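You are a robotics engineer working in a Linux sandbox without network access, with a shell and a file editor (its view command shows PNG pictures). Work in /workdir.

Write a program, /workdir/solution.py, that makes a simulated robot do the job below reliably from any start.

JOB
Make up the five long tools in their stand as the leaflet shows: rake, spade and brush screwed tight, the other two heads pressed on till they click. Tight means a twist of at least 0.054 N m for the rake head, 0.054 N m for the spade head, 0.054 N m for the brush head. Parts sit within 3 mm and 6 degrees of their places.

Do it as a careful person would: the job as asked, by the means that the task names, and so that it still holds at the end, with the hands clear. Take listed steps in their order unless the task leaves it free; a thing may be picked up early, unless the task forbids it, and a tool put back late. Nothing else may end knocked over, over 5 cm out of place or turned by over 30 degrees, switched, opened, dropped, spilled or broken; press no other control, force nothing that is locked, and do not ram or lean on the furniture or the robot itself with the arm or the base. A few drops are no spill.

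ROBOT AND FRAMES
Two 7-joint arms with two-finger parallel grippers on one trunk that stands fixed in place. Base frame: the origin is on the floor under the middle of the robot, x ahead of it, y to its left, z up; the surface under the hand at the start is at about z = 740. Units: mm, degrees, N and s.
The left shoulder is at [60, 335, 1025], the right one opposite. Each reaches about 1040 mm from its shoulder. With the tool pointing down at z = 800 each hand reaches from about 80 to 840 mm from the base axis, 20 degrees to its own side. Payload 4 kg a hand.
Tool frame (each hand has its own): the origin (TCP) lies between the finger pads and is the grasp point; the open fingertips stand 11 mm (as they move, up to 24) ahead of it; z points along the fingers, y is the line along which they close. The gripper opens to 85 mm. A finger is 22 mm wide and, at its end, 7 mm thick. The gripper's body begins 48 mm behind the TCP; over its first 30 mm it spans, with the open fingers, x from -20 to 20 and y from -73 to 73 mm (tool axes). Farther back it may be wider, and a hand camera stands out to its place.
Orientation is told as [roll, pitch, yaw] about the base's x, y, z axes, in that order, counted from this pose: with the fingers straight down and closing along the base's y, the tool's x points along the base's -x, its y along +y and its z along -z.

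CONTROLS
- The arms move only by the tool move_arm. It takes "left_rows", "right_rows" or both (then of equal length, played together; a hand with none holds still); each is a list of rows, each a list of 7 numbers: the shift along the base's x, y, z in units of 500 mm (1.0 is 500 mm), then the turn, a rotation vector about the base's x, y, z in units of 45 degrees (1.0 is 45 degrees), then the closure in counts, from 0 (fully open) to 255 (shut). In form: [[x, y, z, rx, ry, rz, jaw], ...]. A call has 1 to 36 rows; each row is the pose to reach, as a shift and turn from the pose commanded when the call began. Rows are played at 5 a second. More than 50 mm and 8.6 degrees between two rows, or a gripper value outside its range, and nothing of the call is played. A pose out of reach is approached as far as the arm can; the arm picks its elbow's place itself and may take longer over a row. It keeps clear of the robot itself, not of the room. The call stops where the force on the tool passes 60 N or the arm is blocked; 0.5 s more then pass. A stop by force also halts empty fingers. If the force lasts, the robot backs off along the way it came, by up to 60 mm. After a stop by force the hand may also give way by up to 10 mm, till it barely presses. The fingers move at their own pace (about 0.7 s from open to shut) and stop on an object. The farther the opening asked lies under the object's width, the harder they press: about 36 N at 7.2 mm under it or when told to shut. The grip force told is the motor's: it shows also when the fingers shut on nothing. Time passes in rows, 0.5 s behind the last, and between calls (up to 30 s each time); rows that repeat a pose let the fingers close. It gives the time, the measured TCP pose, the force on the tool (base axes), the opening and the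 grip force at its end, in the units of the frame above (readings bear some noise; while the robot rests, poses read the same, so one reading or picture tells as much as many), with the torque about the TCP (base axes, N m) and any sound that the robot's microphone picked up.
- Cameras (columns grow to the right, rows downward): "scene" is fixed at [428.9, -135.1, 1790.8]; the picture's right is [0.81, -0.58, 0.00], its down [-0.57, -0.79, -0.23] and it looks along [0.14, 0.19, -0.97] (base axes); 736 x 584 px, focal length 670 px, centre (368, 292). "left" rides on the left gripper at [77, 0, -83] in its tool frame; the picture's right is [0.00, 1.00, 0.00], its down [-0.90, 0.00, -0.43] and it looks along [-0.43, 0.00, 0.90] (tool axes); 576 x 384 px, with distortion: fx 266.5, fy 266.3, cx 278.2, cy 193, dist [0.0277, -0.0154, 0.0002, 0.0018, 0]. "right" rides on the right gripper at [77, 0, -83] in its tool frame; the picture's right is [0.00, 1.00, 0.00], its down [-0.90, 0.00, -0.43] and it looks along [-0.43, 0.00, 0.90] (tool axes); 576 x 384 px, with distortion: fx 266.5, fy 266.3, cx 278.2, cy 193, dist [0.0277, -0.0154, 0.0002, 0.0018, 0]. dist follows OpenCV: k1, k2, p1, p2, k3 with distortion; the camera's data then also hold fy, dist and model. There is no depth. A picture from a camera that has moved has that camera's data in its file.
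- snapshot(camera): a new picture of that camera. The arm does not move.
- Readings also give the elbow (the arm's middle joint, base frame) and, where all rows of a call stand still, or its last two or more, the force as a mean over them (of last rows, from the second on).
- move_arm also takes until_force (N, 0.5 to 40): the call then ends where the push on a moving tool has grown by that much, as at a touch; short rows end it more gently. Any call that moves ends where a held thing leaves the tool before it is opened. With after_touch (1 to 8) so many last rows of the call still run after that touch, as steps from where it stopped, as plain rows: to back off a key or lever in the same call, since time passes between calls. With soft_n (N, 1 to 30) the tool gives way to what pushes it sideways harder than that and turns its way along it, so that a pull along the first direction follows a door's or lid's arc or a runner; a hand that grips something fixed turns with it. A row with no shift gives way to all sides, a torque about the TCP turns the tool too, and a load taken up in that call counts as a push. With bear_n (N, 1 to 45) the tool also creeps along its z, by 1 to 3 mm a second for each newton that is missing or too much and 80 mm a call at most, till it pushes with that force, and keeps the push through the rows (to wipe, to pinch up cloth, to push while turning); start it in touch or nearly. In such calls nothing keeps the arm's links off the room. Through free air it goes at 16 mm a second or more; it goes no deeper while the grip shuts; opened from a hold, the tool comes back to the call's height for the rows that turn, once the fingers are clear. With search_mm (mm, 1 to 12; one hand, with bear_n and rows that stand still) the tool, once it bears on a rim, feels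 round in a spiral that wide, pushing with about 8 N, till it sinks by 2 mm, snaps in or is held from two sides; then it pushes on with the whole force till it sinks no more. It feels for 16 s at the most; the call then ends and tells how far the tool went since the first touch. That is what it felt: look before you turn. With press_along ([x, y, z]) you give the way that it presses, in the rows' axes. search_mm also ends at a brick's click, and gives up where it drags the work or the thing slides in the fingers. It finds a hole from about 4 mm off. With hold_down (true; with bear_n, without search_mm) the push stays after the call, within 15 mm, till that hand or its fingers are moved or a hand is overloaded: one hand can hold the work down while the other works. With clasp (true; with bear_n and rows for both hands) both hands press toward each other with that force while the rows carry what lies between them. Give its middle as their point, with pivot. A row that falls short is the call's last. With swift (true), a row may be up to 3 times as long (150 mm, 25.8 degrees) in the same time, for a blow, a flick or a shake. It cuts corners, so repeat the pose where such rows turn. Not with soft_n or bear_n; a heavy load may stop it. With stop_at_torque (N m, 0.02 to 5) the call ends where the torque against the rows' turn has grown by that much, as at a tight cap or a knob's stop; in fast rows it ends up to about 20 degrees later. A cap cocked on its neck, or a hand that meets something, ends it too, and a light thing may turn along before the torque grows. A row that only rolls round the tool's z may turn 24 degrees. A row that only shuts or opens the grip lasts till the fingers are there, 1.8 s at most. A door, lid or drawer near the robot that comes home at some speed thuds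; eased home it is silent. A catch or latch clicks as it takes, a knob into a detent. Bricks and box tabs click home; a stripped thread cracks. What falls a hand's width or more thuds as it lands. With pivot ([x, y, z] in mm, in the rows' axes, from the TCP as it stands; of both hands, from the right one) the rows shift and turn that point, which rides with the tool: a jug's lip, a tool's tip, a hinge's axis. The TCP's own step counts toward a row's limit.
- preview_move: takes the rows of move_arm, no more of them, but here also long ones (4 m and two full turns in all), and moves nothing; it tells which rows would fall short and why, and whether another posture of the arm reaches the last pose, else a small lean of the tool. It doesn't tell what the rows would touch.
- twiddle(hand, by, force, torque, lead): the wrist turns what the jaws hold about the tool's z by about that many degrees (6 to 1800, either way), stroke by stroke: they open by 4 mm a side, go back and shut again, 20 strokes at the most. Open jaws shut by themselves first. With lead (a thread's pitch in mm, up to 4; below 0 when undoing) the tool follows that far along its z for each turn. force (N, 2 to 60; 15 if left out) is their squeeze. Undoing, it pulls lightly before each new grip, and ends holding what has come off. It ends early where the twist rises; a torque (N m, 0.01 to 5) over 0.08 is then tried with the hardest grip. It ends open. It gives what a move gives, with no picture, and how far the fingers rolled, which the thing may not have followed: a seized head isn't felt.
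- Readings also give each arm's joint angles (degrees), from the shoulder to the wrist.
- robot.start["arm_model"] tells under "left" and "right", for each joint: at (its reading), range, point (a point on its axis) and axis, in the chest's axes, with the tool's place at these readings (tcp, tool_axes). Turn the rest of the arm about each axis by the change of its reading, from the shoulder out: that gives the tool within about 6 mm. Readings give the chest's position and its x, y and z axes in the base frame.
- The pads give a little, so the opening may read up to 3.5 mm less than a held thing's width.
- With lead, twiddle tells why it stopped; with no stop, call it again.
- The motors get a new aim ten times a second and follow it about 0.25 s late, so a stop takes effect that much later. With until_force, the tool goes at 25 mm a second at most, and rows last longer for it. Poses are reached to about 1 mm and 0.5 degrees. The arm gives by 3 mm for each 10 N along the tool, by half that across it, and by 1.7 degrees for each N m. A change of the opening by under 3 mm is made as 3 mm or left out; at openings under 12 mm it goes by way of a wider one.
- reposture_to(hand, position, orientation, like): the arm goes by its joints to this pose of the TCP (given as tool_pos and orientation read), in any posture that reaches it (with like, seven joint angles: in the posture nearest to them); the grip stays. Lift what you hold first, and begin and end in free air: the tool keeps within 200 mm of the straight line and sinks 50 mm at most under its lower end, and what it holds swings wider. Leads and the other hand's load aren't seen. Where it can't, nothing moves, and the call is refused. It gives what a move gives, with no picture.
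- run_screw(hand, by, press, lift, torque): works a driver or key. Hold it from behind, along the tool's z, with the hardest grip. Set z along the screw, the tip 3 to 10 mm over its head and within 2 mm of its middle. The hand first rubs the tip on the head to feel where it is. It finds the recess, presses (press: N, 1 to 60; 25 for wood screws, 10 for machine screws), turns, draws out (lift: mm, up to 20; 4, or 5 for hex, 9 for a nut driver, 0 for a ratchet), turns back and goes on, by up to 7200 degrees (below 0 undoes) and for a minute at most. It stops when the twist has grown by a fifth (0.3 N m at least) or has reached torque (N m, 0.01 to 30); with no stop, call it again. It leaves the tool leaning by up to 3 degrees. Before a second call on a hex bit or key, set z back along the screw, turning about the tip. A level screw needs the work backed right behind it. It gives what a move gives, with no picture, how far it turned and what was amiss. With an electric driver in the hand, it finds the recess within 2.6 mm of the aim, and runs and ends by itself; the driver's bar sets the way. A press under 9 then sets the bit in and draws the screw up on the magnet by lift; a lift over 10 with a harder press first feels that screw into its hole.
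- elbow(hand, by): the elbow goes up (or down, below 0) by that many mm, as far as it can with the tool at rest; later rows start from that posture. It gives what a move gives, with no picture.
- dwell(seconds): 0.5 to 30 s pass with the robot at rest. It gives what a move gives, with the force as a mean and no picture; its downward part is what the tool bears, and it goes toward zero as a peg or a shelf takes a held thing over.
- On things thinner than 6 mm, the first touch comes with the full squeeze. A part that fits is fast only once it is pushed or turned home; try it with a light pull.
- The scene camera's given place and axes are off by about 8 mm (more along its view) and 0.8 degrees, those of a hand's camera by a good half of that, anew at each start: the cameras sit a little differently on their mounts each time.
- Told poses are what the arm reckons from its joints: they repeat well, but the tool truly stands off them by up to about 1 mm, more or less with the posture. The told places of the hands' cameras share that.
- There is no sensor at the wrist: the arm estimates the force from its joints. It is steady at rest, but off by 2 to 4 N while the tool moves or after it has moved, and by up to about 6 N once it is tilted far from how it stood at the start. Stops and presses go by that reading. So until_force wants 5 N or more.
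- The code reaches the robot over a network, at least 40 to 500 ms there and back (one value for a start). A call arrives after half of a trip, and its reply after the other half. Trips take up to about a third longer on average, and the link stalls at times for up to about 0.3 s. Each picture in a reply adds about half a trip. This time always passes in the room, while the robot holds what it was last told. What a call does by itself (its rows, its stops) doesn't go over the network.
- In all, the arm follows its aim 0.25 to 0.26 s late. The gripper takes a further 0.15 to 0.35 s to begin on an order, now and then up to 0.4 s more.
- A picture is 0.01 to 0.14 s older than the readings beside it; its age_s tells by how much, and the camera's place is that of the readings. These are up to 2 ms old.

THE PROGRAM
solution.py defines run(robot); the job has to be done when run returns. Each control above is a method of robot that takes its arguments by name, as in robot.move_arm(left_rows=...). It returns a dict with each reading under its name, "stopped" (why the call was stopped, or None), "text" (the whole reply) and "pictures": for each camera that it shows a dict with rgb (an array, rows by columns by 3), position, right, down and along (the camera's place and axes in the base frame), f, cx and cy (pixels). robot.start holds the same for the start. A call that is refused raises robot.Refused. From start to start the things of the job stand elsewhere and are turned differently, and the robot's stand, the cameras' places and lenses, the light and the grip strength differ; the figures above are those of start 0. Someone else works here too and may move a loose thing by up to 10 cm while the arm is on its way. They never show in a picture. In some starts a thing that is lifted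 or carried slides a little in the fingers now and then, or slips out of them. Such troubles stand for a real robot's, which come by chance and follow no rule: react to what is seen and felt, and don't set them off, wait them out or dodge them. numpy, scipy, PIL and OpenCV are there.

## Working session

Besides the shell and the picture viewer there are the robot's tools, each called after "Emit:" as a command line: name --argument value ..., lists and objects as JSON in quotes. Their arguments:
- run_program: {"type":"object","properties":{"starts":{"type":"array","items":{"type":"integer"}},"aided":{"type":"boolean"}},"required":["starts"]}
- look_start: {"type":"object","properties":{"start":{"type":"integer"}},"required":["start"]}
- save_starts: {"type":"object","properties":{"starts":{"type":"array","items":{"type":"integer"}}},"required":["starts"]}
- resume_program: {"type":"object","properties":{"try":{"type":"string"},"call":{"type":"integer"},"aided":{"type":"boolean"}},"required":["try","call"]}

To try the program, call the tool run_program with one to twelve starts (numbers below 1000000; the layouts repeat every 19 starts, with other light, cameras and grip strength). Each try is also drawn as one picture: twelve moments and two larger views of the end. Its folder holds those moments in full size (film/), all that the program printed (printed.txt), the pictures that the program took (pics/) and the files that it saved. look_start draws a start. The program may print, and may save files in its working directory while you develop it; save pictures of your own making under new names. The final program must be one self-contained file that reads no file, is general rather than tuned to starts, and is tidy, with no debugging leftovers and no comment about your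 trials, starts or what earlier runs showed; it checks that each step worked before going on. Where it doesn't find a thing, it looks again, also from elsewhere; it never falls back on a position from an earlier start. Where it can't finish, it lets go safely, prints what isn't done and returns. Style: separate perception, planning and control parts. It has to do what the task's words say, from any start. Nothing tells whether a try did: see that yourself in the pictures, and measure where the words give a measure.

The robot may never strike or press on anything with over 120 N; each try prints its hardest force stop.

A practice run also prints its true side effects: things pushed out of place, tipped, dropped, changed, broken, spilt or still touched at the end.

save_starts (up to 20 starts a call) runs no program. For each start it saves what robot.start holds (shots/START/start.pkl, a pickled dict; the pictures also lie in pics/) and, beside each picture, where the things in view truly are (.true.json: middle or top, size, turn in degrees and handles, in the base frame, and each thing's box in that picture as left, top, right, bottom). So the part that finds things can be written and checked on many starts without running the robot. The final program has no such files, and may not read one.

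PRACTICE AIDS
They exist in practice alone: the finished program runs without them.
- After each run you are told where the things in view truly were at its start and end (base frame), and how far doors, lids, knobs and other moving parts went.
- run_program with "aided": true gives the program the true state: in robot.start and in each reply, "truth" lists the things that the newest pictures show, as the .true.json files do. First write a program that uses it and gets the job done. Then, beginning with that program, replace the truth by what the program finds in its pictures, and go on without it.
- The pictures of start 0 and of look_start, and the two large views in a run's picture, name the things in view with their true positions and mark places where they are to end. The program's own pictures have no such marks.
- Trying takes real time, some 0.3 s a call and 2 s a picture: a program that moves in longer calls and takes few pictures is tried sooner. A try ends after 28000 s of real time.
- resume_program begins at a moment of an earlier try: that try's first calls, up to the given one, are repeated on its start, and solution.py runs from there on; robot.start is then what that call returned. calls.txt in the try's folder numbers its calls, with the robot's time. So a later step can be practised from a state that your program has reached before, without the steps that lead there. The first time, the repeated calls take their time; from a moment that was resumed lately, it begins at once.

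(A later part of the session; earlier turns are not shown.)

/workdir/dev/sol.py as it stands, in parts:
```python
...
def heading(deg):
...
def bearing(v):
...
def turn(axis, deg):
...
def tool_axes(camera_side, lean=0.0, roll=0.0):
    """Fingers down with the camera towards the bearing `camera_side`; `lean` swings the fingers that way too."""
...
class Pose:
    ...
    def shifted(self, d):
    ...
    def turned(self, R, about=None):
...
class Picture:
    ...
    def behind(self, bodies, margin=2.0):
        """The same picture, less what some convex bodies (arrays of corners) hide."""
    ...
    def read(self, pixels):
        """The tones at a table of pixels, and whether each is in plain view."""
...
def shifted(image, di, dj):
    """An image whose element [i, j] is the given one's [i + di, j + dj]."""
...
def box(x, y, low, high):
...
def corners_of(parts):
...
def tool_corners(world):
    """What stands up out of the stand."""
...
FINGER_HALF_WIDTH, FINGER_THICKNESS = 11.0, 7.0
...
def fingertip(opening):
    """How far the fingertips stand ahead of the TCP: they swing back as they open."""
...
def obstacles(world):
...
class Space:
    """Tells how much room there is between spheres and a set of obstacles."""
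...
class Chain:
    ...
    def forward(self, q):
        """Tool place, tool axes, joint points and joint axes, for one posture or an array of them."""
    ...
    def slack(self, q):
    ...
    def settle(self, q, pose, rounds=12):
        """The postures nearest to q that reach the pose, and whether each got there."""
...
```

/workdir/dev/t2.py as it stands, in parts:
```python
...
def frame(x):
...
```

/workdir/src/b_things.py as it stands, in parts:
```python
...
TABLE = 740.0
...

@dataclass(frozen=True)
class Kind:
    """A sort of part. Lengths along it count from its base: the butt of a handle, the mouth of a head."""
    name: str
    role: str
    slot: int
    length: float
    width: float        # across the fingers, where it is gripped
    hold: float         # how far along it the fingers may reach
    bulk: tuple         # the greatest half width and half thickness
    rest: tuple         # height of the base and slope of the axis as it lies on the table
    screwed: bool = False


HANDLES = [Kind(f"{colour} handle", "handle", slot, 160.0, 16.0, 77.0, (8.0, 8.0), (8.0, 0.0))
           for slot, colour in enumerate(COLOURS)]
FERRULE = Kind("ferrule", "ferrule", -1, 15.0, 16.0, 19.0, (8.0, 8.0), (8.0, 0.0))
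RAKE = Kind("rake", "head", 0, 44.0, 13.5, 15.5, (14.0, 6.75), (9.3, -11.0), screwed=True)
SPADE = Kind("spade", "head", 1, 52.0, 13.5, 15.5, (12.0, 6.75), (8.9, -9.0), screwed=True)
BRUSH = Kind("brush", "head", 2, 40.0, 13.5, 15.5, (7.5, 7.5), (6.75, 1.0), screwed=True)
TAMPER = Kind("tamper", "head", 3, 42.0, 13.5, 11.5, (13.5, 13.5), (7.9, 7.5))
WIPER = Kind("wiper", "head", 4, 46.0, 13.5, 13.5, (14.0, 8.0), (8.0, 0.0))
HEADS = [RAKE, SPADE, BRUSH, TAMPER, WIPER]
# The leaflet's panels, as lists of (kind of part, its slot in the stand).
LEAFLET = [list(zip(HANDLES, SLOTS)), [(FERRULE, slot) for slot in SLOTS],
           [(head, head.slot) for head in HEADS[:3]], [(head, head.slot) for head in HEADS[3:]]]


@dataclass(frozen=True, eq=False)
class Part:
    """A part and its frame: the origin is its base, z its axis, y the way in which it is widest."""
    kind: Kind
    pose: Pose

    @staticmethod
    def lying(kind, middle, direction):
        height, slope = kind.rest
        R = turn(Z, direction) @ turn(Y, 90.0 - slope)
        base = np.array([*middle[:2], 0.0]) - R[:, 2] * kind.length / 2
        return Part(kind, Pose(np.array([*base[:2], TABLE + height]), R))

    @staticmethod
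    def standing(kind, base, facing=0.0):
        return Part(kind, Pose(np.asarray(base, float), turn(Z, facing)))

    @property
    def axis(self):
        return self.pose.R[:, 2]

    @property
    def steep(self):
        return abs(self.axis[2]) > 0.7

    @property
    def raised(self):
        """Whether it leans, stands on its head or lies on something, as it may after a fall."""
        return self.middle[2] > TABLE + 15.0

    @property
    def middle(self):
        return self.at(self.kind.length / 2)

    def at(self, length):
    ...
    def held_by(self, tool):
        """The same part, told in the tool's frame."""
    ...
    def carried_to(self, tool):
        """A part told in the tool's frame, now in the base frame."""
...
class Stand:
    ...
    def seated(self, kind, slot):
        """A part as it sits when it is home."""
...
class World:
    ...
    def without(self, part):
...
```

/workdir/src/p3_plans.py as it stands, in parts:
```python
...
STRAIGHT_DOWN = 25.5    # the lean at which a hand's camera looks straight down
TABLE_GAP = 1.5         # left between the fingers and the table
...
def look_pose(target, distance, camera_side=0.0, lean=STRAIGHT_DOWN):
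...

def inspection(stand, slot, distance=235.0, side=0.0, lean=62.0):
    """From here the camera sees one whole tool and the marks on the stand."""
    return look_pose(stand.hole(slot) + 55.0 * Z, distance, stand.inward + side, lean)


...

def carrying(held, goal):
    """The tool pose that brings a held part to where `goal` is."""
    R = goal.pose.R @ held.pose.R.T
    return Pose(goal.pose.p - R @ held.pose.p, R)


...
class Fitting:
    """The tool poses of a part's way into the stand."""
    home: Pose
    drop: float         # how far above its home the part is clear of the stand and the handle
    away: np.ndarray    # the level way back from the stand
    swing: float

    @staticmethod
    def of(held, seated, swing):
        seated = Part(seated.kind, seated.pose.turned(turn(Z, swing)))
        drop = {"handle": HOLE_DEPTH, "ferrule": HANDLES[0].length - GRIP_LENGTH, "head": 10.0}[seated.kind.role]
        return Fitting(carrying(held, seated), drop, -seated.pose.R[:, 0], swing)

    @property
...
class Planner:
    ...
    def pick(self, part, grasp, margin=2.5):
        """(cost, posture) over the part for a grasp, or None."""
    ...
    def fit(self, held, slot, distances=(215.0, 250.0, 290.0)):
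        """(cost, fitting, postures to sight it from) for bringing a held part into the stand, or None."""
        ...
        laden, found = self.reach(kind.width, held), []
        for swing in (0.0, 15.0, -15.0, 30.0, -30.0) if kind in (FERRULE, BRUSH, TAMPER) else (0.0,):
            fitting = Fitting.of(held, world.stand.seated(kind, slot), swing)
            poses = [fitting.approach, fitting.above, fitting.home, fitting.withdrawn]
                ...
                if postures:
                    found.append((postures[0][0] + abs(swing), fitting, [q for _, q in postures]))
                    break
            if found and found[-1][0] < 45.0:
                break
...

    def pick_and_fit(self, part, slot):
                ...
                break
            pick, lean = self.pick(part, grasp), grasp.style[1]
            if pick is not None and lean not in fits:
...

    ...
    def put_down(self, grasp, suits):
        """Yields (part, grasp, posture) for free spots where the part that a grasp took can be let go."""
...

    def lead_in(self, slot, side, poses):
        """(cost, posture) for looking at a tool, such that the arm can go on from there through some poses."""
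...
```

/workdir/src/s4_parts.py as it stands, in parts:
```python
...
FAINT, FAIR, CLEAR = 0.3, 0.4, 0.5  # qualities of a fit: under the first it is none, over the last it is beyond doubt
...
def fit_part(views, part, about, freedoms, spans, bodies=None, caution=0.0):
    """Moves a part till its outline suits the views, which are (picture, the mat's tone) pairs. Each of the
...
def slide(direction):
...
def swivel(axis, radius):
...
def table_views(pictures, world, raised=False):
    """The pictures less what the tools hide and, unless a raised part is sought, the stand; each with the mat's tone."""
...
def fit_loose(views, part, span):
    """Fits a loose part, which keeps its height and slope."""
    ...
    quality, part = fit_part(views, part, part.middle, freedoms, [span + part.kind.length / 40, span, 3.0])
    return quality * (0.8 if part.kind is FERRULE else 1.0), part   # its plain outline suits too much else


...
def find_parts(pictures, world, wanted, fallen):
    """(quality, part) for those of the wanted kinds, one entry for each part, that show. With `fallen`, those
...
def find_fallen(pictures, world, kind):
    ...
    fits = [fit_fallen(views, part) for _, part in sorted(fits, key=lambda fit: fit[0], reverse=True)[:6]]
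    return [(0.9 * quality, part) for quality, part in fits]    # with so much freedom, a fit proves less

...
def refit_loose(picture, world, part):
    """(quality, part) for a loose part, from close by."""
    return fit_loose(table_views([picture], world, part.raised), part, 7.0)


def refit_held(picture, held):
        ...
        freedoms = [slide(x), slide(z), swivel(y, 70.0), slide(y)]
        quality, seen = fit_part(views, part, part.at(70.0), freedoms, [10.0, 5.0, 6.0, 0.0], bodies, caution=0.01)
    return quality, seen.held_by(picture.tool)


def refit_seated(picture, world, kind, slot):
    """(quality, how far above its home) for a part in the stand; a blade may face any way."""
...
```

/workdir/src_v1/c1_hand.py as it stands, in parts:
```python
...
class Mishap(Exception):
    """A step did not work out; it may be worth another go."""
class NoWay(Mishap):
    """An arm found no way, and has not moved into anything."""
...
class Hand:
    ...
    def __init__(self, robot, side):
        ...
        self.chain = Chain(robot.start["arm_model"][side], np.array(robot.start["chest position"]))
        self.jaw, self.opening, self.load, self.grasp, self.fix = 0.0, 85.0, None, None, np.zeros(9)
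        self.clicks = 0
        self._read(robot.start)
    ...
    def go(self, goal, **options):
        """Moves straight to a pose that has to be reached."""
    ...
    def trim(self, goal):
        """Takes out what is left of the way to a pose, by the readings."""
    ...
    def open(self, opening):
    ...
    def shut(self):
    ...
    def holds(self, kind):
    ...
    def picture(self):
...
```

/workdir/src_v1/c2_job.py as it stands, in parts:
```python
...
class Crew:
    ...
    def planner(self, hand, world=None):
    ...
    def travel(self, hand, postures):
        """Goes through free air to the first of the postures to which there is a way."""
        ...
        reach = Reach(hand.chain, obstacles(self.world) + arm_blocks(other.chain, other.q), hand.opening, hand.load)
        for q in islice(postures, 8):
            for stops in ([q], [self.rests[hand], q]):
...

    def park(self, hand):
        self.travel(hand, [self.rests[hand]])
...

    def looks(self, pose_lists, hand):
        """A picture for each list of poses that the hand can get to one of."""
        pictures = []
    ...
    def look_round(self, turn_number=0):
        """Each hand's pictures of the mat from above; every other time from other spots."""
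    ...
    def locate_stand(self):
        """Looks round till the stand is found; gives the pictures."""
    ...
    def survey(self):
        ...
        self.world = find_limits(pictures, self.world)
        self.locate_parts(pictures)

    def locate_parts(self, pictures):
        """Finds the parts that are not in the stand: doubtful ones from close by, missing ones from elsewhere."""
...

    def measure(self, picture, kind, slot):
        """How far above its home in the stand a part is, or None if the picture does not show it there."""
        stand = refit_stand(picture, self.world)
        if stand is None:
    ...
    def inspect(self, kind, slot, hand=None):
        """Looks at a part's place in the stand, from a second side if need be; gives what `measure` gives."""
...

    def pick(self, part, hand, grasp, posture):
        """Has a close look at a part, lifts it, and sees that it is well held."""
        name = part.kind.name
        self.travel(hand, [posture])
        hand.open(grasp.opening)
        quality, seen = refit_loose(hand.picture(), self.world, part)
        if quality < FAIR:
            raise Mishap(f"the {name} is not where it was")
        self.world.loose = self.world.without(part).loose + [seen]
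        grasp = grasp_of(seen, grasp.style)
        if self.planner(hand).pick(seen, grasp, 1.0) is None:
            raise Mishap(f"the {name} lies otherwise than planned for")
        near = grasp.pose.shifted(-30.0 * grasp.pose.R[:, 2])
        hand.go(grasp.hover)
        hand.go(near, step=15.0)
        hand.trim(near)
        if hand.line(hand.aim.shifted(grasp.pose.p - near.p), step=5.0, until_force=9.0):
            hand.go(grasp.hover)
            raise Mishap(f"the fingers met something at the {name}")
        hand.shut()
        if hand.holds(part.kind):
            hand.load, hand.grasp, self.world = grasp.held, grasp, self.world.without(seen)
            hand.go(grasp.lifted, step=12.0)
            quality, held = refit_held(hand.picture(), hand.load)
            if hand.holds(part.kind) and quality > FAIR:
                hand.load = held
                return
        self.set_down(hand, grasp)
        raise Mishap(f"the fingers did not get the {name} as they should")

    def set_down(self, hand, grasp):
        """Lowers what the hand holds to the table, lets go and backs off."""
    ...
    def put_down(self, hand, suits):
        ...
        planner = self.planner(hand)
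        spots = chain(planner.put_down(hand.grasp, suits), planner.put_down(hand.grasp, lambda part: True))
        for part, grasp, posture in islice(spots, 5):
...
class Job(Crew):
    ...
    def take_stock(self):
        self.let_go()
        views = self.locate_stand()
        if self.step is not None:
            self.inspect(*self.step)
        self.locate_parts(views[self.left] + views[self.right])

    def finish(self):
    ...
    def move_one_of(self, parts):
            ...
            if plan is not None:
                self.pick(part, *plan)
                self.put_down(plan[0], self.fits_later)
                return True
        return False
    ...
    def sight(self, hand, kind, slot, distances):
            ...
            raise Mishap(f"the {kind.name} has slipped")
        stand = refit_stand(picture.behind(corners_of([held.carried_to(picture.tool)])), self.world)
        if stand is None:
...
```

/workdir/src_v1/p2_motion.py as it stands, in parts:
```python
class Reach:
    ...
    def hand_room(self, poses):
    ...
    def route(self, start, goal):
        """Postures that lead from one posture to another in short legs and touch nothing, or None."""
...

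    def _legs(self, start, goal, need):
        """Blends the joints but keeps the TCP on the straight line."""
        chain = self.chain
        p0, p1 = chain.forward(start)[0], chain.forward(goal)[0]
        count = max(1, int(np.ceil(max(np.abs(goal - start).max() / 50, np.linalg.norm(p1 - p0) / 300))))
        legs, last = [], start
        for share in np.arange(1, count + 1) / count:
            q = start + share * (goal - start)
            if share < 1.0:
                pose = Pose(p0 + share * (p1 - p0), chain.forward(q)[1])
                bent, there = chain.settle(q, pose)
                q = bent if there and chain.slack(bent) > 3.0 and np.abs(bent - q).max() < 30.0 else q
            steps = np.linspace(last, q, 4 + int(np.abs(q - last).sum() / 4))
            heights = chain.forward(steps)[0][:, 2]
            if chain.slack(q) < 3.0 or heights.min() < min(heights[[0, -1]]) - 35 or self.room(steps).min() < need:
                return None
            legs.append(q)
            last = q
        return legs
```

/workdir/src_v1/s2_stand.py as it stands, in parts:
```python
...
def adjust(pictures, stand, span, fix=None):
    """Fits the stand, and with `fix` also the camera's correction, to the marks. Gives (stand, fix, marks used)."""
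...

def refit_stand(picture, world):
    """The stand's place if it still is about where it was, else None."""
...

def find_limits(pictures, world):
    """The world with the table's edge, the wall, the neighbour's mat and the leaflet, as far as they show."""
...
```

```bash
cd /workdir/dev; cat t27.py t29.py t28.py; cat mock.py; ls ../runs | tail -30
```

```text
from data import *
np.set_printoptions(suppress=True,linewidth=200)
def scene(s):
    P=load(f'/workdir/runs/025_start{s}')[-12:]
    w=world_of(P[-1]); th=things(P)
    seated=w.in_stand()
    T=[t for t in th if kind_named(t['name']) and t['centre'][2]>700 and min(np.linalg.norm(t['centre']-p.middle) for p in seated)>6]
    return P,w,T
if __name__=='__main__':
  for s in map(int,sys.argv[1:]):
    P,w,T=scene(s)
    for pics in (P[:6],P[6:]):
        t0=time.time()
        found=find_parts(pics,w,[kind_named(t['name']) for t in T],True)
        out=[]
        for t in T:
            c=[(np.linalg.norm(p.middle-t['centre']),q,p) for q,p in found if p.kind is kind_named(t['name'])]
            d,q,p=min(c,key=lambda x:x[0]) if c else (999,0,None)
            if t['centre'][2]>753 or d>4 or q<0.5: out.append(f"{t['name'][:3]}(z{t['centre'][2]-740:.0f},t{t['tilt']}):"+('MISS' if d==999 else f"q{q:.2f} d{d:.0f} z{p.middle[2]-740:.0f} t{np.degrees(np.arccos(p.axis[2])):.0f}"))
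        print(s,f'{len(found)}/{len(T)} {time.time()-t0:.0f}s',' | '.join(out),flush=True)
from t27 import *
for s in (4,5,8,9,10):
    P,w,T=scene(s)
    F=[t for t in T if t['name']=='ferrule']
    print(s,[(t['centre'][:2],t['tilt']) for t in F])
    for pics in (P[:6],P[6:]):
        views=table_views(pics,w)
        fits=[fit_loose(views,p,3.0) for p in candidates(views,w,usual_shapes(FERRULE),lambda k:14)]
        out=[]
        for q,p in sorted(fits,key=lambda f:-f[0])[:11]:
            t=min(T,key=lambda t:np.linalg.norm(t['centre']-p.middle)); d=np.linalg.norm(t['centre']-p.middle)
            out.append(f"{'S' if p.steep else 'L'}{q:.2f}:{t['name'][:3] if d<25 else '-'}{t['tilt'] if d<25 and t['name']=='ferrule' else ''}")
        print('   ',' '.join(out))
        for t in F:
            if t['tilt']==90: print('       true lying',[round(max(fit_loose(views,Part.lying(FERRULE,np.array(t['centre']),d),3.0)[0] for d in range(0,180,20)),2)])
from t27 import *
ims=[]
def crop(P,c,name,n=3,parts=()):
    ps=[p for p in P if p.sample(np.array(c,float)[None,None])[1].all()]
    ps=sorted(ps,key=lambda p:np.linalg.norm(p.eye.p-c))[:n]
    out=[]
    for p in ps:
        u=p.project(np.array(c,float)); M=np.float32([[2.4,0,96-2.4*u[0]],[0,2.4,96-2.4*u[1]]])
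        im=cv2.warpAffine(p.rgb,M,(192,192),flags=cv2.INTER_CUBIC)
        for part in parts:
            for m,cs in bodies_at(part):
                h=cv2.convexHull((((p.project(cs)-u)*2.4+96)*16).astype(np.int32)); cv2.polylines(im,[h],True,(255,0,255),1,cv2.LINE_AA,4)
        out.append(label(im,f'{name} {p.index}'))
    return out+[np.zeros((192,192,3),np.uint8)]*(n-len(out))
if __name__=='__main__':
  for s,name,z in ((9,'rak',9),(6,'spa',55),(6,'red',52),(6,'yel',8),(10,'rak',10),(4,'spa',10),(8,'rak',6),(5,'fer',8),(4,'fer',8),(8,'fer',8)):
    P,w,T=scene(s)
    t=[t for t in T if t['name'][:3]==name and t['centre'][2]-740==z][-1]
    ims+=crop(P,t['centre'],f'{s}{name}')
  wr('a.png',tile(ims,6))
import sol, pickle, json, glob, sys, time, traceback
from sol import *
exec(open('/workdir/dev/truthw.py').read())
def setup(n,seed=0):
    rng=np.random.default_rng(n+100*seed)
    start=pickle.load(open(f'/workdir/shots/{n}/start.pkl','rb'))
    th={}
    for f in glob.glob(f'/workdir/shots/{n}/pics/*.true.json'):
        for t in json.load(open(f))['things']: th[(t['name'],tuple(t['centre']))]=t
    th=list(th.values()); loose=true_loose(th); st=true_stand(th)
    loose=[Part.lying(p.kind,p.middle,rng.uniform(0,360)) if p.kind in (TAMPER,) or (seed and p.kind.role=='head') else p for p in loose]
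    lf=[t for t in th if t['name']=='leaflet']
    if lf:
        lean=wrap(2*(lf[0]['yaw']+90))/2; leaflet=((np.array(lf[0]['centre'])-97*heading(lean))[:2],lean,220.)
    else: leaflet=(np.array([st.top[0]+190,st.top[1]+70]),0.,220.)
    lim=dict(front=min(p.middle[0] if p.kind.role!='handle' else p.pose.p[0] for p in loose)-12,wall=max(490,st.top[1]+480),border=st.top[1]-320,leaflet=leaflet)
    return start,st,loose,lim
class R:
    class Refused(Exception): pass
def go(n,seed=0,verbose=False):
    start,st,loose,lim=setup(n,seed); robot=R(); robot.start=start; T=dict(t=0.0,ev=[])
    def _play(h,rows,goal,**o):
        q,ok=h.chain.settle(T.get('q'+h.side,h.q),goal,30); T['t']+=0.2*len(rows)+0.8
        if (not ok or h.chain.slack(q)<0) and T['ev'][-1:]!=['UNREACH']: T['ev'].append('UNREACH')
        h.q=q;h.pose=h.aim=goal;h.width=h.opening if h.jaw<255 else T['w']; return dict(stopped=None)
    def swing(h,q): T['t']+=np.abs(q-h.q).max()/20+1; h.q=T['q'+h.side]=q;h.pose=h.aim=Pose(*h.chain.forward(q)[:2]);return True
    class Pic:
        def __init__(s,h): s.tool=h.pose
        def correct(s,f): pass
        def behind(s,*a): return s
    Hand._play=_play;Hand.swing=swing;Hand.picture=lambda h:Pic(h);Hand.twist_about=lambda h,a:0.2*(h.jaw==255)
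    sol.find_stand=lambda p:st; sol.calibrate=lambda p,s:(np.zeros(6),s); sol.find_limits=lambda p,w:replace(w,**lim)
    def fp(p,w,wanted):
        if not T.get('seen'): T['seen']=1; return [(0.7,x) for x in loose]
        return [(0.7,x) for x in w.loose]
    sol.find_parts=fp; sol.refit_stand=lambda p,w:w.stand; sol.refit_held=lambda p,h:(0.7,h)
    def rl(p,w,part): T['w']=part.kind.width; return 0.7,part
    sol.refit_loose=rl; sol.refit_seated=lambda p,w,k,s:(0.6,0.0) if (k.role,s) in w.fitted else (0,0)
    class J(Job):
        def lower(s,h,k,f): h.go(f.home); return True
        def pick(s,part,h,g,q): T['ev'].append(f"{part.kind.name[:3]}:{h.side[0]}"+(f"{g.style[1]:.0f}" if g.style[1] not in (-12,38) else '')); Job.pick(s,part,h,g,q)
        def put_down(s,h,f): T['ev'].append('DOWN'); Job.put_down(s,h,f)
        def screw(s,k): T['w']=13.5; p=s.best(lambda pl:pl.screwing(k)); T['ev'].append(f'scr:{p and p[0].side[0]}{p and p[1].angle:.0f}' if p else 'NOSCREW'); Job.screw(s,k)
    t0=time.time(); sol.print=lambda *a:T['ev'].append(' '.join(map(str,a)))
    try: J(robot).run()
    except Exception: traceback.print_exc()
    print(n,len(loose),'sim %d cpu %d'%(T['t'],time.time()-t0),' '.join(T['ev']).replace('Setback: ','!').replace('All five tools are made up.','OK')[:330],flush=True)
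if __name__=='__main__':
    for n in map(int,sys.argv[2:]): go(n,int(sys.argv[1]))
022_start12
022_start2
022_start3
022_start4
022_start5
022_start6
022_start7
022_start8
022_start9
023_start0
024_start0
024_start1
024_start2
024_start3
025_start10
025_start11
025_start4
025_start5
025_start6
025_start7
025_start8
025_start9
026_start12
026_start13
026_start14
026_start15
026_start16
026_start17
026_start18
026_start7
```

```bash
cd /workdir/src; cp -r ../src ../src_v2; python - <<'EOF'
import re
def sub(fn, old, new, count=1):
    s=open(fn).read()
    assert s.count(old)>=1, (fn, old[:60])
    if count==1: assert s.count(old)==1, (fn,'many',old[:60])
    open(fn,'w').write(s.replace(old,new))
def between(fn, a, b, new):
    s=open(fn).read(); i=s.index(a); j=s.index(b,i) if b else len(s)
    open(fn,'w').write(s[:i]+new+s[j:])

# ---- routing
between('p2_motion.py','    def _legs(',None,'''    def _legs(self, start, goal, need):
        """Blends the joints, if possible with the TCP kept on the straight line."""
        chain = self.chain
        p0, p1 = chain.forward(start)[0], chain.forward(goal)[0]
        count = max(1, int(np.ceil(max(np.abs(goal - start).max() / 50, np.linalg.norm(p1 - p0) / 300))))
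        plain, line = (np.linspace(a, b, count + 1)[1:-1] for a, b in ((start, goal), (p0, p1)))
        choices = [plain]
        if count > 1:
            bent, there = chain.settle(plain, Pose(line, chain.forward(plain)[1]))
            choices = [bent, plain] if there.all() and np.abs(bent - plain).max() < 30.0 else choices

        def clear(a, b):
            steps = np.linspace(a, b, 4 + int(np.abs(b - a).sum() / 4))
            heights = chain.forward(steps)[0][:, 2]
            floor = max(min(heights[[0, -1]]), min(p0[2], p1[2])) - 35.0
            return chain.slack(b) > 3.0 and heights.min() > floor and self.room(steps).min() >= need

        return next(([*stops, goal] for stops in choices if all(map(clear, [start, *stops], [*stops, goal]))), None)

    def byways(self, start, goal):
        """Postures in open air by way of which there may be a route where there is no direct one."""
        rng = np.random.default_rng(0)
        q = start + rng.uniform(0.0, 1.0, (1500, 1)) * (goal - start) + rng.normal(0.0, 30.0, (1500, 7))
        q = q[(self.chain.slack(q) > 10.0) & (self.chain.forward(q)[0][:, 2] > TABLE + 200.0)]
        q = q[self.room(q) > 40.0] if len(q) else q
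        return q[np.argsort(np.linalg.norm(q - start, axis=1) + np.linalg.norm(q - goal, axis=1))[:150:10]]
''')

# ---- grasps
between('p3_plans.py','@dataclass(frozen=True, eq=False)\nclass Grasp','def carrying','''@dataclass(frozen=True)
class Style:
    """A way of taking a part."""
    side: float         # the bearing of the camera from a lying part's tip, or from a standing part's face
    lean: float
    play: float         # the room between each finger and the part
    askew: float = 0.0  # the angle by which the fingers will swing the part into line
    back: float = 0.0   # how much nearer to its base than usual the part is taken
    high: float = 0.0   # how much less deep than usual the fingers go


@dataclass(frozen=True, eq=False)
class Grasp:
    """Where the fingers shut on a part, how wide they come, and how the part then sits in the tool's frame."""
    pose: Pose
    opening: float
    held: Part
    style: Style = None
    cost: float = 0.0

    @property
    def hover(self):
        return self.pose.shifted(-90.0 * self.pose.R[:, 2])

    @property
    def lifted(self):
        return self.pose.shifted(45.0 * Z)


def grasp_of(part, style, cost=0.0):
    kind, sin, cos = part.kind, np.sin(np.radians(style.lean)), np.cos(np.radians(style.lean))
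    tip_height = TABLE_GAP + style.high + FINGER_HALF_WIDTH * abs(sin)
    if part.steep:
        facing = bearing(part.pose.R[:, 0]) + style.side
        model = Part.standing(kind, part.pose.p, facing) if part.axis[2] > 0 else part
        foot = part.at(0.0 if part.axis[2] > 0 else kind.hold)
        tip = foot + heading(facing) * FINGER_HALF_WIDTH * cos * np.sign(sin) + tip_height * Z
    else:
        flat, hold = Part.lying(kind, part.middle, bearing(part.axis)), kind.hold - style.back
        model = Part(kind, flat.pose.turned(turn(Z, style.askew), flat.at(min(hold - 9.0, kind.length / 2))))
        facing = bearing(model.axis) + style.side
        rise, slant = flat.at(7.0)[2] - TABLE - tip_height, sin * np.cos(np.radians(style.side))
        edge = min((FINGER_HALF_WIDTH - rise * slant) / cos, rise * cos / slant if slant > 0.01 else np.inf)
        tip = (model.at(hold) - heading(bearing(model.axis)) * edge) * [1, 1, 0] + (TABLE + tip_height) * Z
    R = tool_axes(facing, style.lean)
    pose = Pose(tip - R[:, 2] * fingertip(kind.width), R)
    held = model.held_by(pose)
    if part.raised and not part.steep:
        tilt = turn(np.cross(part.axis, Z), part.slope - flat.slope)
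        pose = pose.turned(tilt, flat.middle).shifted(part.middle - flat.middle)
    return Grasp(pose, kind.width + 2 * style.play, held, style, cost)


def fitting_grasps(part):
    """Grasps with which a part can go straight into the stand, the best first."""
    if part.raised:
        return []
    if part.steep:
        styles = [(Style(side, lean, play), abs(lean - 38.0) + 4 * (7.0 - play))
                  for lean in (38.0, 46.0, 54.0, 33.0) for side in np.arange(0.0, 360.0, 15.0) for play in (7.0, 4.0)]
    else:
        styles = [(Style(0.0, lean, play, askew), abs(lean + 12.0) + 4 * (6.0 - play)) for lean in (-12.0, -5.0, -19.0)
                  for play in (6.0, 4.0) for askew in ((0.0, 180.0) if part.kind is FERRULE else (0.0,))]
    return sorted((grasp_of(part, *style) for style in styles), key=lambda grasp: grasp.cost)


def moving_grasps(part):
    """Grasps that only have to bring a part to a better spot on the table, the best first."""
    highs = (2.0, 4.0) if part.raised else (0.0,)
    if part.steep:
        leans = (12.0, -12.0, 25.0, 38.0, 52.0) if part.axis[2] > 0 else (-12.0, -25.0, -38.0)
        styles = [(Style(side, lean, play, high=high), abs(lean) / 4 + 4 * (7.0 - play) + high)
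                  for lean in leans for side in np.arange(0.0, 360.0, 20.0) for play in (7.0, 4.0) for high in highs]
    else:
        backs = (0.0, 20.0, 38.0) if part.kind.role == "handle" else (0.0,)
        styles = [(Style(side, lean, play, askew, back, high), abs(lean) / 4 + abs(askew) + 2 * (11.0 - play) + back / 4 + high)
                  for lean in (12.0, -12.0, 25.0, 38.0, 52.0) for side in (0.0, 180.0) for play in (11.0, 6.0)
                  for askew in (0.0, 15.0, -15.0, 30.0, -30.0) for back in backs for high in highs]
    return sorted((grasp_of(part, *style) for style in styles), key=lambda grasp: grasp.cost)


def release_of(held):
    """The grasp that sets a held part on the table as it would rest there, or as near to that as the hand can."""
    kind = held.kind

    def unrest(lean):
        slope = held.carried_to(Pose(np.zeros(3), tool_axes(0.0, lean))).slope
        return min(abs(slope - kind.rest[1]), 90.0 - slope if kind is FERRULE else np.inf)

    tool = Pose(np.zeros(3), tool_axes(0.0, min(np.arange(-20.0, 55.0), key=unrest)))
    tips = tool.world(box(FINGER_HALF_WIDTH, 0.0, 0.0, fingertip(kind.width))) - TABLE_GAP * Z
    lowest = np.concatenate([tips, *corners_of([held.carried_to(tool)])])[:, 2].min()
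    return Grasp(tool.shifted((TABLE - lowest) * Z), kind.width + 14.0, held)


''')
sub('p3_plans.py','''    away: np.ndarray    # the level way back from the stand
''','')
sub('p3_plans.py','''drop, -seated.pose.R[:, 0], swing)
''','''drop, swing)

    @property
    def away(self):
        return -heading(bearing(self.home.R[:, 2]))
''')
sub('p3_plans.py','''        for swing in (0.0, 15.0, -15.0, 30.0, -30.0) if kind in (FERRULE, BRUSH, TAMPER) else (0.0,):
''','''        round_part = kind in (FERRULE, BRUSH, TAMPER)
        swings = (15.0, -15.0, 30.0, -30.0) if round_part else (3.0, -3.0, 10.0, -10.0, 20.0, -20.0) if kind.screwed else ()
        for swing in (0.0, *swings):
''')
sub('p3_plans.py','''found.append((postures[0][0] + abs(swing), fitting,''','''found.append((postures[0][0] + abs(swing) * (1 if round_part else 15), fitting,''')
sub('p3_plans.py','''            if found and found[-1][0] < 45.0:''','''            if found and (found[-1][0] < 45.0 or not round_part):''')
sub('p3_plans.py','grasp.style[1]','grasp.style.lean')
between('p3_plans.py','    def put_down(','    def lead_in','''    def put_down(self, held, suits):
        """Yields (part, grasp, posture) for free spots where a held part can be let go."""
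        world, grasp, kind = self.world, release_of(held), held.kind
        part = held.carried_to(grasp.pose)
        reach, space = self.reach(grasp.opening), Space(obstacles(world)[1:])
        spots = np.array([[x, y, part.middle[2]] for x in np.arange(world.front + 60.0, 760.0, 30.0)
                          for y in np.arange(world.border + 50.0, world.wall - 80.0, 30.0)])
        spots = spots[spots[:, 0] > world.front + 30.0 + kind.length / 2]
        room = space.room(np.c_[spots, np.full(len(spots), kind.length / 2)][:, None])
        awkward = np.linalg.norm(spots[:, :2] - [540.0, 0.6 * self.chain.shoulder[1]], axis=1) - 3 * room.clip(0, 60)
        stands = kind is FERRULE and part.steep
        for spot in spots[np.argsort(np.where(room > 15.0, awkward, np.inf))[:min(25, (room > 15.0).sum())]]:
            for direction in (0.0, 45.0, -45.0, 90.0, -90.0, 135.0, -135.0, 180.0):
                spin_by = turn(Z, direction - (0.0 if stands else bearing(part.axis)))
                moved = replace(grasp, pose=grasp.pose.turned(spin_by, part.middle).shifted(spot - part.middle))
                there = Part.standing(kind, [*spot[:2], TABLE]) if stands else Part.lying(kind, spot, direction)
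                poses = [moved.lifted, moved.pose, moved.hover]
                postures = reach.postures(poses, self.q) if reach.hand_room(poses) > 8.0 else []
                if postures and suits(there):
                    yield there, moved, postures[0][1]

''')
sub('b_things.py','''    @property
    def steep(self):
        return abs(self.axis[2]) > 0.7
''','''    @property
    def slope(self):
        return np.degrees(np.arcsin(np.clip(self.axis[2], -1.0, 1.0)))

    @property
    def steep(self):
        """Whether it is a short part that stands on one of its ends."""
        return abs(self.slope) > 45.0 and self.kind.role != "handle"
''')

# ---- perception
sub('s4_parts.py','''    return quality * (0.8 if part.kind is FERRULE else 1.0), part   # its plain outline suits too much else
''','''    return quality * trust(part), part


def trust(part):
    """A lying ferrule's plain outline suits much else, too."""
    return 0.8 if part.kind is FERRULE and not part.steep else 1.0
''')
sub('s4_parts.py','''[(0.9 * quality, part) for quality, part in fits]    #''','''[(0.9 * quality * trust(part), part) for quality, part in fits]     #''')
sub('s4_parts.py','''    """(quality, part) for a loose part, from close by."""
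    return fit_loose(table_views([picture], world, part.raised), part, 7.0)
''','''    """(quality, part) for a loose part, from close by, where a ferrule also shows whether it stands or lies."""
    views = table_views([picture], world, part.raised)
    quality, part = fit_loose(views, part, 7.0)
    if part.kind is FERRULE and not part.raised:
        shapes = [Part.lying(FERRULE, part.middle, direction) for direction in range(0, 180, 30)]
        shapes.append(Part.standing(FERRULE, [*part.middle[:2], TABLE]))
        rival = max((fit_loose(views, shape, 3.0) for shape in shapes), key=lambda fit: fit[0])
        return rival if rival[0] > quality + 0.03 else (quality, part)
    return quality, part
''')
sub('s4_parts.py','''bodies, caution=0.01)
    return quality''','''bodies, caution=0.01)
    elif part.kind is SPADE:    # its pointed blade lets it lie rolled to one side
        freedoms = [swivel(seen.axis, 12.0), slide(y), slide(upward)]
        quality, seen = fit_part(views, seen, seen.middle, freedoms, [6.0, 1.0, 1.0], caution=0.002)
    return quality''')
between('s2_stand.py','def refit_stand','def find_limits','''def refit_stand(pictures, world):
    """The stand's place if it still is about where it was, else None."""
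    stand, _, used = adjust([picture.behind(tool_corners(world), 1.0) for picture in pictures], world.stand, 9.0)
    return stand if used >= 2 else None


''')

# ---- control
sub('c1_hand.py','self.jaw, self.opening, self.load, self.grasp, self.fix = 0.0, 85.0, None, None, np.zeros(9)\n        self.clicks = 0','self.jaw, self.opening, self.load, self.fix, self.clicks = 0.0, 85.0, None, np.zeros(9), 0')
between('c2_job.py','        for q in islice(postures, 8):','    def park','''        goals, rest = list(islice(postures, 8)), self.rests[hand]
        ways = chain((stops for q in goals for stops in ([q], [rest, q])),
                     ([via, q] for q in goals[:2] for via in reach.byways(hand.q, q)))
        for stops in ways:
            routes = [reach.route(start, goal) for start, goal in zip([hand.q] + stops, stops)]
            if None not in routes and all(hand.swing(leg) for leg in chain(*routes)):
                return
        raise NoWay(f"the {hand.side} arm found no way")

''')
sub('c2_job.py','''        self.locate_parts(pictures)
''','''        self.locate_parts(pictures, fallen=False)
''')
between('c2_job.py','    def locate_parts','    def measure','''    def locate_parts(self, pictures, fallen):
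        """Finds the parts that are not in the stand: doubtful ones from close by, missing ones from elsewhere."""
        wanted = [kind for panel in LEAFLET for kind, slot in panel if (kind.role, slot) not in self.world.fitted]
        visited, turn_numbers = [np.zeros(3)], [1, 2]
        while True:
            found, count = find_parts(pictures, self.world, wanted, fallen), len(pictures)
            self.world.loose = [part for _, part in found]
            for quality, part in found:
                new = len(visited) < 12 and np.linalg.norm(visited - part.middle, axis=1).min() > 50.0
                if new and (quality < CLEAR or part.raised):
                    visited.append(part.middle)
                    pictures = pictures + self.looks(close_looks(part))
            if len(pictures) == count:
                if len(found) == len(wanted) or not turn_numbers:
                    return
                pictures = sum(self.look_round(turn_numbers.pop(0)).values(), pictures)

''')
sub('c2_job.py','def looks(self, pose_lists, hand):','def looks(self, pose_lists, hand=None):')
sub('c2_job.py','"""A picture for each list of poses that the hand can get to one of."""','"""A picture for each list of poses, as far as they can be got to."""')
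sub('c2_job.py','stand = refit_stand(picture, self.world)','stand = refit_stand([picture], self.world)')
sub('c2_job.py','refit_stand(picture.behind(corners_of([held.carried_to(picture.tool)])), self.world)','refit_stand([picture.behind(corners_of([held.carried_to(picture.tool)]))], self.world)')
sub('p3_plans.py','def inspection(','''def close_looks(part):
    """Lists of poses for a look at a part from above and, to tell how high a raised part is, for one at a slant."""
    return [[look_pose(part.middle, distance, side, lean) for distance in (230.0, 300.0, 370.0)
             for side in (0.0, 40.0, -40.0) for lean in leans]
            for leans in [(STRAIGHT_DOWN, 12.0, 40.0), (55.0, -5.0)][:1 + part.raised]]


def inspection(''')
between('c2_job.py','    def pick(','    def set_down','''    def pick(self, part, hand, grasp, posture):
        """Has a close look at a part and lifts it; tells whether it did, or found it lying otherwise than planned for."""
        name = part.kind.name
        self.travel(hand, [posture])
        hand.open(grasp.opening)
        quality, seen = refit_loose(hand.picture(), self.world, part)
        if quality < FAINT:
            raise Mishap(f"the {name} is not where it was")
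        self.world.loose = self.world.without(part).loose + [seen]
        grasp = grasp_of(seen, grasp.style)
        if abs(seen.axis @ part.axis) < 0.9 or self.planner(hand).pick(seen, grasp, 1.0) is None:
            return False
        near = grasp.pose.shifted(-30.0 * grasp.pose.R[:, 2])
        hand.go(grasp.hover)
        hand.go(near, step=15.0)
        hand.trim(near)
        hand.line(hand.aim.shifted(grasp.pose.p - near.p), step=5.0, until_force=9.0)
        if np.linalg.norm(hand.pose.p - grasp.pose.p) > 3.0:
            hand.go(grasp.hover)
            raise Mishap(f"the fingers met something at the {name}")
        hand.shut()
        if hand.holds(part.kind):
            hand.load, self.world = grasp.held, self.world.without(seen)
            hand.go(grasp.lifted, step=12.0)
        if not hand.holds(part.kind):
            self.set_down(hand, grasp)
            raise Mishap(f"the fingers did not get the {name} as they should")
        return True

''')
sub('c2_job.py','''spots = chain(planner.put_down(hand.grasp, suits), planner.put_down(hand.grasp, lambda part: True))''','''spots = chain(planner.put_down(hand.load, suits), planner.put_down(hand.load, lambda part: True))''')
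sub('c2_job.py','''        views = self.locate_stand()
        if self.step is not None:
            self.inspect(*self.step)
        self.locate_parts(views[self.left] + views[self.right])
''','''        pictures = sum(self.locate_stand().values(), [])
        self.world.stand = refit_stand(pictures, self.world) or self.world.stand
        if self.step is not None:
            self.inspect(*self.step)
        self.locate_parts(pictures, fallen=True)
''')
sub('c2_job.py','''                self.pick(part, *plan)
                self.put_down(plan[0], self.fits_later)
                return True''','''                if self.pick(part, *plan):
                    self.put_down(plan[0], self.fits_later)
                return True''')
sub('c2_job.py','''            self.pick(part, *plan)
            self.step, self.turned''','''            if not self.pick(part, *plan):
                return True
            self.step, self.turned''')
EOF
cd ../dev; cat t23.py | head -40; cat logtail.py; sed -n 1,60p data.py
```

```text
from data import *
np.set_printoptions(suppress=True,linewidth=200)
ims=[]
for run in sorted(glob.glob('/workdir/runs/02[45]_*')):
    for p in load(run,tags=('pick','sight')):
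        held=undump(p.e['load'])
        if held is None or held.kind not in (RAKE,SPADE,WIPER): continue
        part,(x,y,z)=held.carried_to(p.tool),p.tool.R.T
        up=np.cross(y,unit(part.middle-p.eye.p))
        q,seen=fit_part([(p,None)],part,part.middle,[slide(y),slide(up),swivel(part.axis,12.0)],[3.,9.,3.],caution=0.005)
        tw=part.pose.way_to(seen.pose)[1]@part.axis
        q2,seen2=fit_part([(p,None)],part,part.middle,[slide(y),slide(up),swivel(part.axis,12.0),swivel(part.pose.R[:,0],20)],[3.,9.,3.,0],caution=0.001)
        tw2=part.pose.way_to(seen2.pose)[1]
        print(run[-9:],p.index,p.e['tag'],held.kind.name,'q %.2f roll %.1f | %.1f yaw %.1f'%(q,tw,tw2@part.axis,tw2@part.pose.R[:,0]))
        if run[-8]=='4' and held.kind is not WIPER and p.e['tag']=='sight':
            c=p.project(part.middle).round().astype(int)
            im=cv2.resize(p.rgb[c[1]-55:c[1]+55,c[0]-55:c[0]+55],None,fx=3,fy=3,interpolation=cv2.INTER_CUBIC)
            for m,cs in bodies_at(seen2):
                h=cv2.convexHull(((p.project(cs)-c+55.5)*3*16).astype(np.int32)); cv2.polylines(im,[h],True,(255,0,255),1,cv2.LINE_AA,4)
            ims.append(label(im,f'{run[-6:]} {p.index}'))
wr('a.png',tile(ims,3))
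import pickle, sys, time, traceback, json
LOG, CALLS, STATE, SNAPS = [], [], {"t": 0.0}, []
_T0 = time.process_time()
_TRACE = open("trace.txt", "w")
_print = print


def note(*what):
    _print(f"[{STATE['t']:.0f}s c{len(CALLS)} p{len(LOG)}]", *what, file=_TRACE, flush=True)


def print(*what):
    note("PRINT", *what)
    _print(f"{STATE['t']:.0f}", *[str(w)[:300] for w in what])


def dump(part):
    return None if part is None else (part.kind.name, part.pose.p, part.pose.R)


class Spy:
    def __init__(self, robot):
        self.robot, self.start, self.Refused = robot, robot.start, robot.Refused

    def __getattr__(self, name):
        def call(**k):
            try:
                reply = getattr(self.robot, name)(**k)
            except self.Refused as e:
                CALLS.append(dict(name=name, args=k, refused=str(e)))
                note("   refused", name, str(e)[:200])
                raise
            STATE["t"], STATE["reply"] = reply.get("time_s", STATE["t"]), reply
            CALLS.append(dict(name=name, args=k, reply={a: b for a, b in reply.items() if a not in ("pictures", "truth")}))
            if reply.get("heard"): note("   heard", reply["heard"])
            if reply.get("stopped") and "until_force" not in k: note("   STOPPED", name, reply["stopped"])
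            return reply
        return call


_picture0 = Hand.picture


def _picture(self):
    pic = _picture0(self)
    reply = STATE["reply"]
    data = reply["pictures"][self.side]
    pic.truth = reply.get("truth", [])
    names = [f.name for f in traceback.extract_stack()[:-1] if not f.name.startswith("<") and f.name not in ("look", "looks", "g")]
    f, w = sys._getframe(1), STATE["job"].world
    LOG.append(dict(tag=names[-1], side=self.side, data={k: v for k, v in data.items() if k != "rgb"}, p=self.pose.p - self.fix[6:], R=self.pose.R,
                    width=self.width, truth=pic.truth, fix=self.fix, load=dump(self.load), task=STATE.get("task"), call=len(CALLS),
                    part=dump(f.f_locals.get("part")) if isinstance(f.f_locals.get("part"), Part) else None,
                    loose=[dump(p) for p in w.loose], fitted=set(w.fitted),
                    stand=None if w.stand is None else (w.stand.top, w.stand.yaw), limits=(w.front, w.wall, w.border, w.leaflet)))
    return pic


Hand.picture = _picture


def snap():
    job = STATE["job"]; w = job.world
    SNAPS.append(dict(call=len(CALLS), loose=[dump(p) for p in w.loose], fitted=set(w.fitted), stand=(w.stand.top, w.stand.yaw),
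                      limits=(w.front, w.wall, w.border, w.leaflet), done=[(k.name, s) for k, s in job.done], busy=job.busy and job.busy.side,
                      hands={h.side: dict(jaw=h.jaw, opening=h.opening, fix=h.fix) for h in job.hands}))


def traced(cls, name, show=lambda *a: "", after=None):
    f = getattr(cls, name)
    def g(self, *a, **k):
        if name == "make_up": STATE["task"] = (a[0].name, a[1]); snap()
        if show: note(name, show(*a), f"cpu {time.process_time() - _T0:.0f}" if name in ("make_up", "take_stock", "clear_the_way") else "")
        r = f(self, *a, **k)
        if after: note("  ", name, "->", after(self, r, *a))
        return r
    setattr(cls, name, g)


def nearest(part, truth):
    ts = [t for t in truth if t["name"].split()[0] == part.kind.name.split()[0]]
    if not ts: return "no truth"
    t = min(ts, key=lambda t: np.linalg.norm(t["centre"] - part.middle))
    return f"err {(part.middle - t['centre']).round(1)} tilt {t['tilt']}"


def seen_by(name, show):
    f = globals()[name]
    def g(*a, **k):
        r = f(*a, **k)
        note("    ", name, show(r, *a))
        return r
    globals()[name] = g


def stand_err(stand, truth):
    ts = [t for t in truth if t["name"] == "tool stand"]
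    return "none" if stand is None else "" if not ts else f"err {(stand.top[:2] - ts[0]['centre'][:2]).round(1)} z {stand.top[2]:.1f} yaw {wrap(stand.yaw - ts[0]['yaw']):.1f}"


seen_by("refit_loose", lambda r, pic, w, part: f"q {r[0]:.2f} moved {(r[1].middle - part.middle).round(1)} {nearest(r[1], pic.truth)}")
seen_by("refit_held", lambda r, pic, held: f"q {r[0]:.2f} moved {(r[1].pose.p - held.pose.p).round(1)} {np.linalg.norm(held.pose.way_to(r[1].pose)[1]):.1f}deg w {pic.opening} {nearest(r[1].carried_to(pic.tool), pic.truth)}")
seen_by("refit_stand", lambda r, pic, w: stand_err(r, pic.truth))
seen_by("refit_seated", lambda r, pic, w, kind, slot: f"q {r[0]:.2f} h {r[1]:.1f} true {nearest(w.stand.seated(kind, slot), pic.truth)}")
seen_by("calibrate", lambda r, pics, stand: "none" if r is None else f"{len(pics)} pics fix {r[0].round(1)} {stand_err(r[1], pics[-1].truth)}")
seen_by("find_limits", lambda w, *a: f"front {w.front} wall {w.wall} border {w.border} leaflet {w.leaflet[0].round()} {w.leaflet[1:]}")
seen_by("find_parts", lambda r, pics, w, wanted: f"{len(r)}/{len(wanted)} " + " ".join(
    f"{p.kind.name[:3]}:{q:.2f}" + ("" if min([np.linalg.norm(p.middle - t['centre']) for pic in pics for t in pic.truth if t['name'][:3] == p.kind.name[:3]] or [0]) < 8 else "(WRONG)") for q, p in r))
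traced(Job, "make_up", lambda kind, slot: f"{kind.name} {slot}")
traced(Job, "fit", lambda hand, kind, slot: f"{kind.name} {slot}")
traced(Job, "pick", lambda part, hand, grasp, *a: f"{part.kind.name} {part.middle.round()} {hand.side} {np.round(grasp.style).tolist()}")
for _name in ("put_down", "screw", "press", "survey", "take_stock", "clear_the_way", "finish"):
    traced(Job, _name)
traced(Hand, "sink", None, lambda h, r, depth, force, *a: f"{'touch' if r else 'free'} of {depth:.1f} at {force} N: tcp {h.pose.p} f {h.force} w {h.width}"
       + ("" if h.load is None else f" base z {h.load.carried_to(h.pose).pose.p[2]:.1f}"))
_swing0 = Hand.swing


def _swing(self, q):
    ok = _swing0(self, q)
    if ok and np.abs(self.q - q).max() > 15: note("   other posture", self.side, self.q.round(), q.round())
    return ok


Hand.swing = _swing
_init0 = Job.__init__


def _init(self, robot):
    STATE["job"] = self
    _init0(self, robot)


Job.__init__ = _init
_run0 = run


def run(robot):
    try:
        _run0(Spy(robot))
    except Exception:
        _print(traceback.format_exc()[-1500:])
    finally:
        print(f"end, cpu {time.process_time() - _T0:.0f}, {len(LOG)} pictures")
        pickle.dump(LOG, open("log.pkl", "wb"))
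        pickle.dump((CALLS, SNAPS, robot.start.get("arm_model")), open("calls.pkl", "wb"))
from sol import *
import sol, pickle, glob, os, sys, time
exec(open('/workdir/dev/truthw.py').read())
def undump(d):
    return None if d is None else Part([k for k in HANDLES+HEADS+[FERRULE] if k.name==d[0]][0], Pose(d[1], d[2]))
def load(run, tags=None, fix=None):
    L=pickle.load(open(f'{run}/log.pkl','rb'))
    files=[f for f in sorted(glob.glob(f'{run}/pics/*.png'),key=lambda f:int(os.path.basename(f).split('_')[0])) if not os.path.basename(f).startswith('000')]
    out=[]
    for i,(e,f) in enumerate(zip(L,files)):
        if 'data' not in e or (tags and e['tag'] not in tags): continue
        rgb=cv2.imread(f)[...,::-1]
        p=Picture(dict(e['data'],rgb=rgb),Pose(e['p'],e['R']),e['width'],np.r_[e['fix'] if fix is None else fix[e['side']],0,0,0][:9])
        p.e,p.truth,p.rgb,p.side,p.file,p.index=e,e['truth'],rgb,e['side'],f,i
        out.append(p)
    return out
def things(pics): return list({(t['name'],tuple(t['centre'])):t for p in pics for t in p.truth}.values())
def rgb_of(tone): return (np.exp(tone)-16).clip(0,255).astype(np.uint8)
def wr(name,im): cv2.imwrite('/workdir/dev/'+name,np.ascontiguousarray(im[...,::-1]))
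def patch(p,c,yaw,w,h,res):
    a=np.arange(-w/2,w/2,res);b=np.arange(-h/2,h/2,res)
    P=Pose(np.array(c,float),turn(Z,yaw)).world(np.stack(np.broadcast_arrays(a[None,:],-b[:,None],0.0),-1))
    t,ok=p.sample(P);return rgb_of(t),ok
def tile(ims,cols):
    H=max(i.shape[0] for i in ims);W=max(i.shape[1] for i in ims);rows=-(-len(ims)//cols)
    M=np.zeros((rows*H,cols*W,3),np.uint8)
    for k,i in enumerate(ims): M[k//cols*H:k//cols*H+i.shape[0],k%cols*W:k%cols*W+i.shape[1]]=i
    return M
def label(im,text,sc=0.4):
    im=np.ascontiguousarray(im);cv2.putText(im,str(text),(2,11),0,sc,(255,0,255),1);return im
def world_of(p):
    e=p.e
    return World(*e['limits'],stand=None if e['stand'] is None else Stand(*e['stand']),loose=[undump(d) for d in e['loose']],fitted=set(e['fitted']))
def calls(run,a,b,side):
    C=pickle.load(open(f'/workdir/runs/{run}/calls.pkl','rb'))[0]
    for i in range(a-1,b):
        c=C[i]; r=c.get('reply',{})
        if c['name']=='snapshot' or not r: print(i+1,c['name']); continue
        print(i+1,c['name'][:4],r['time_s'],*[r[f'{side}_{k}'] for k in ('tool_pos','gripper_width','wrist_force')],(r['stopped'] or '')[:50],r.get('heard') or '')
```

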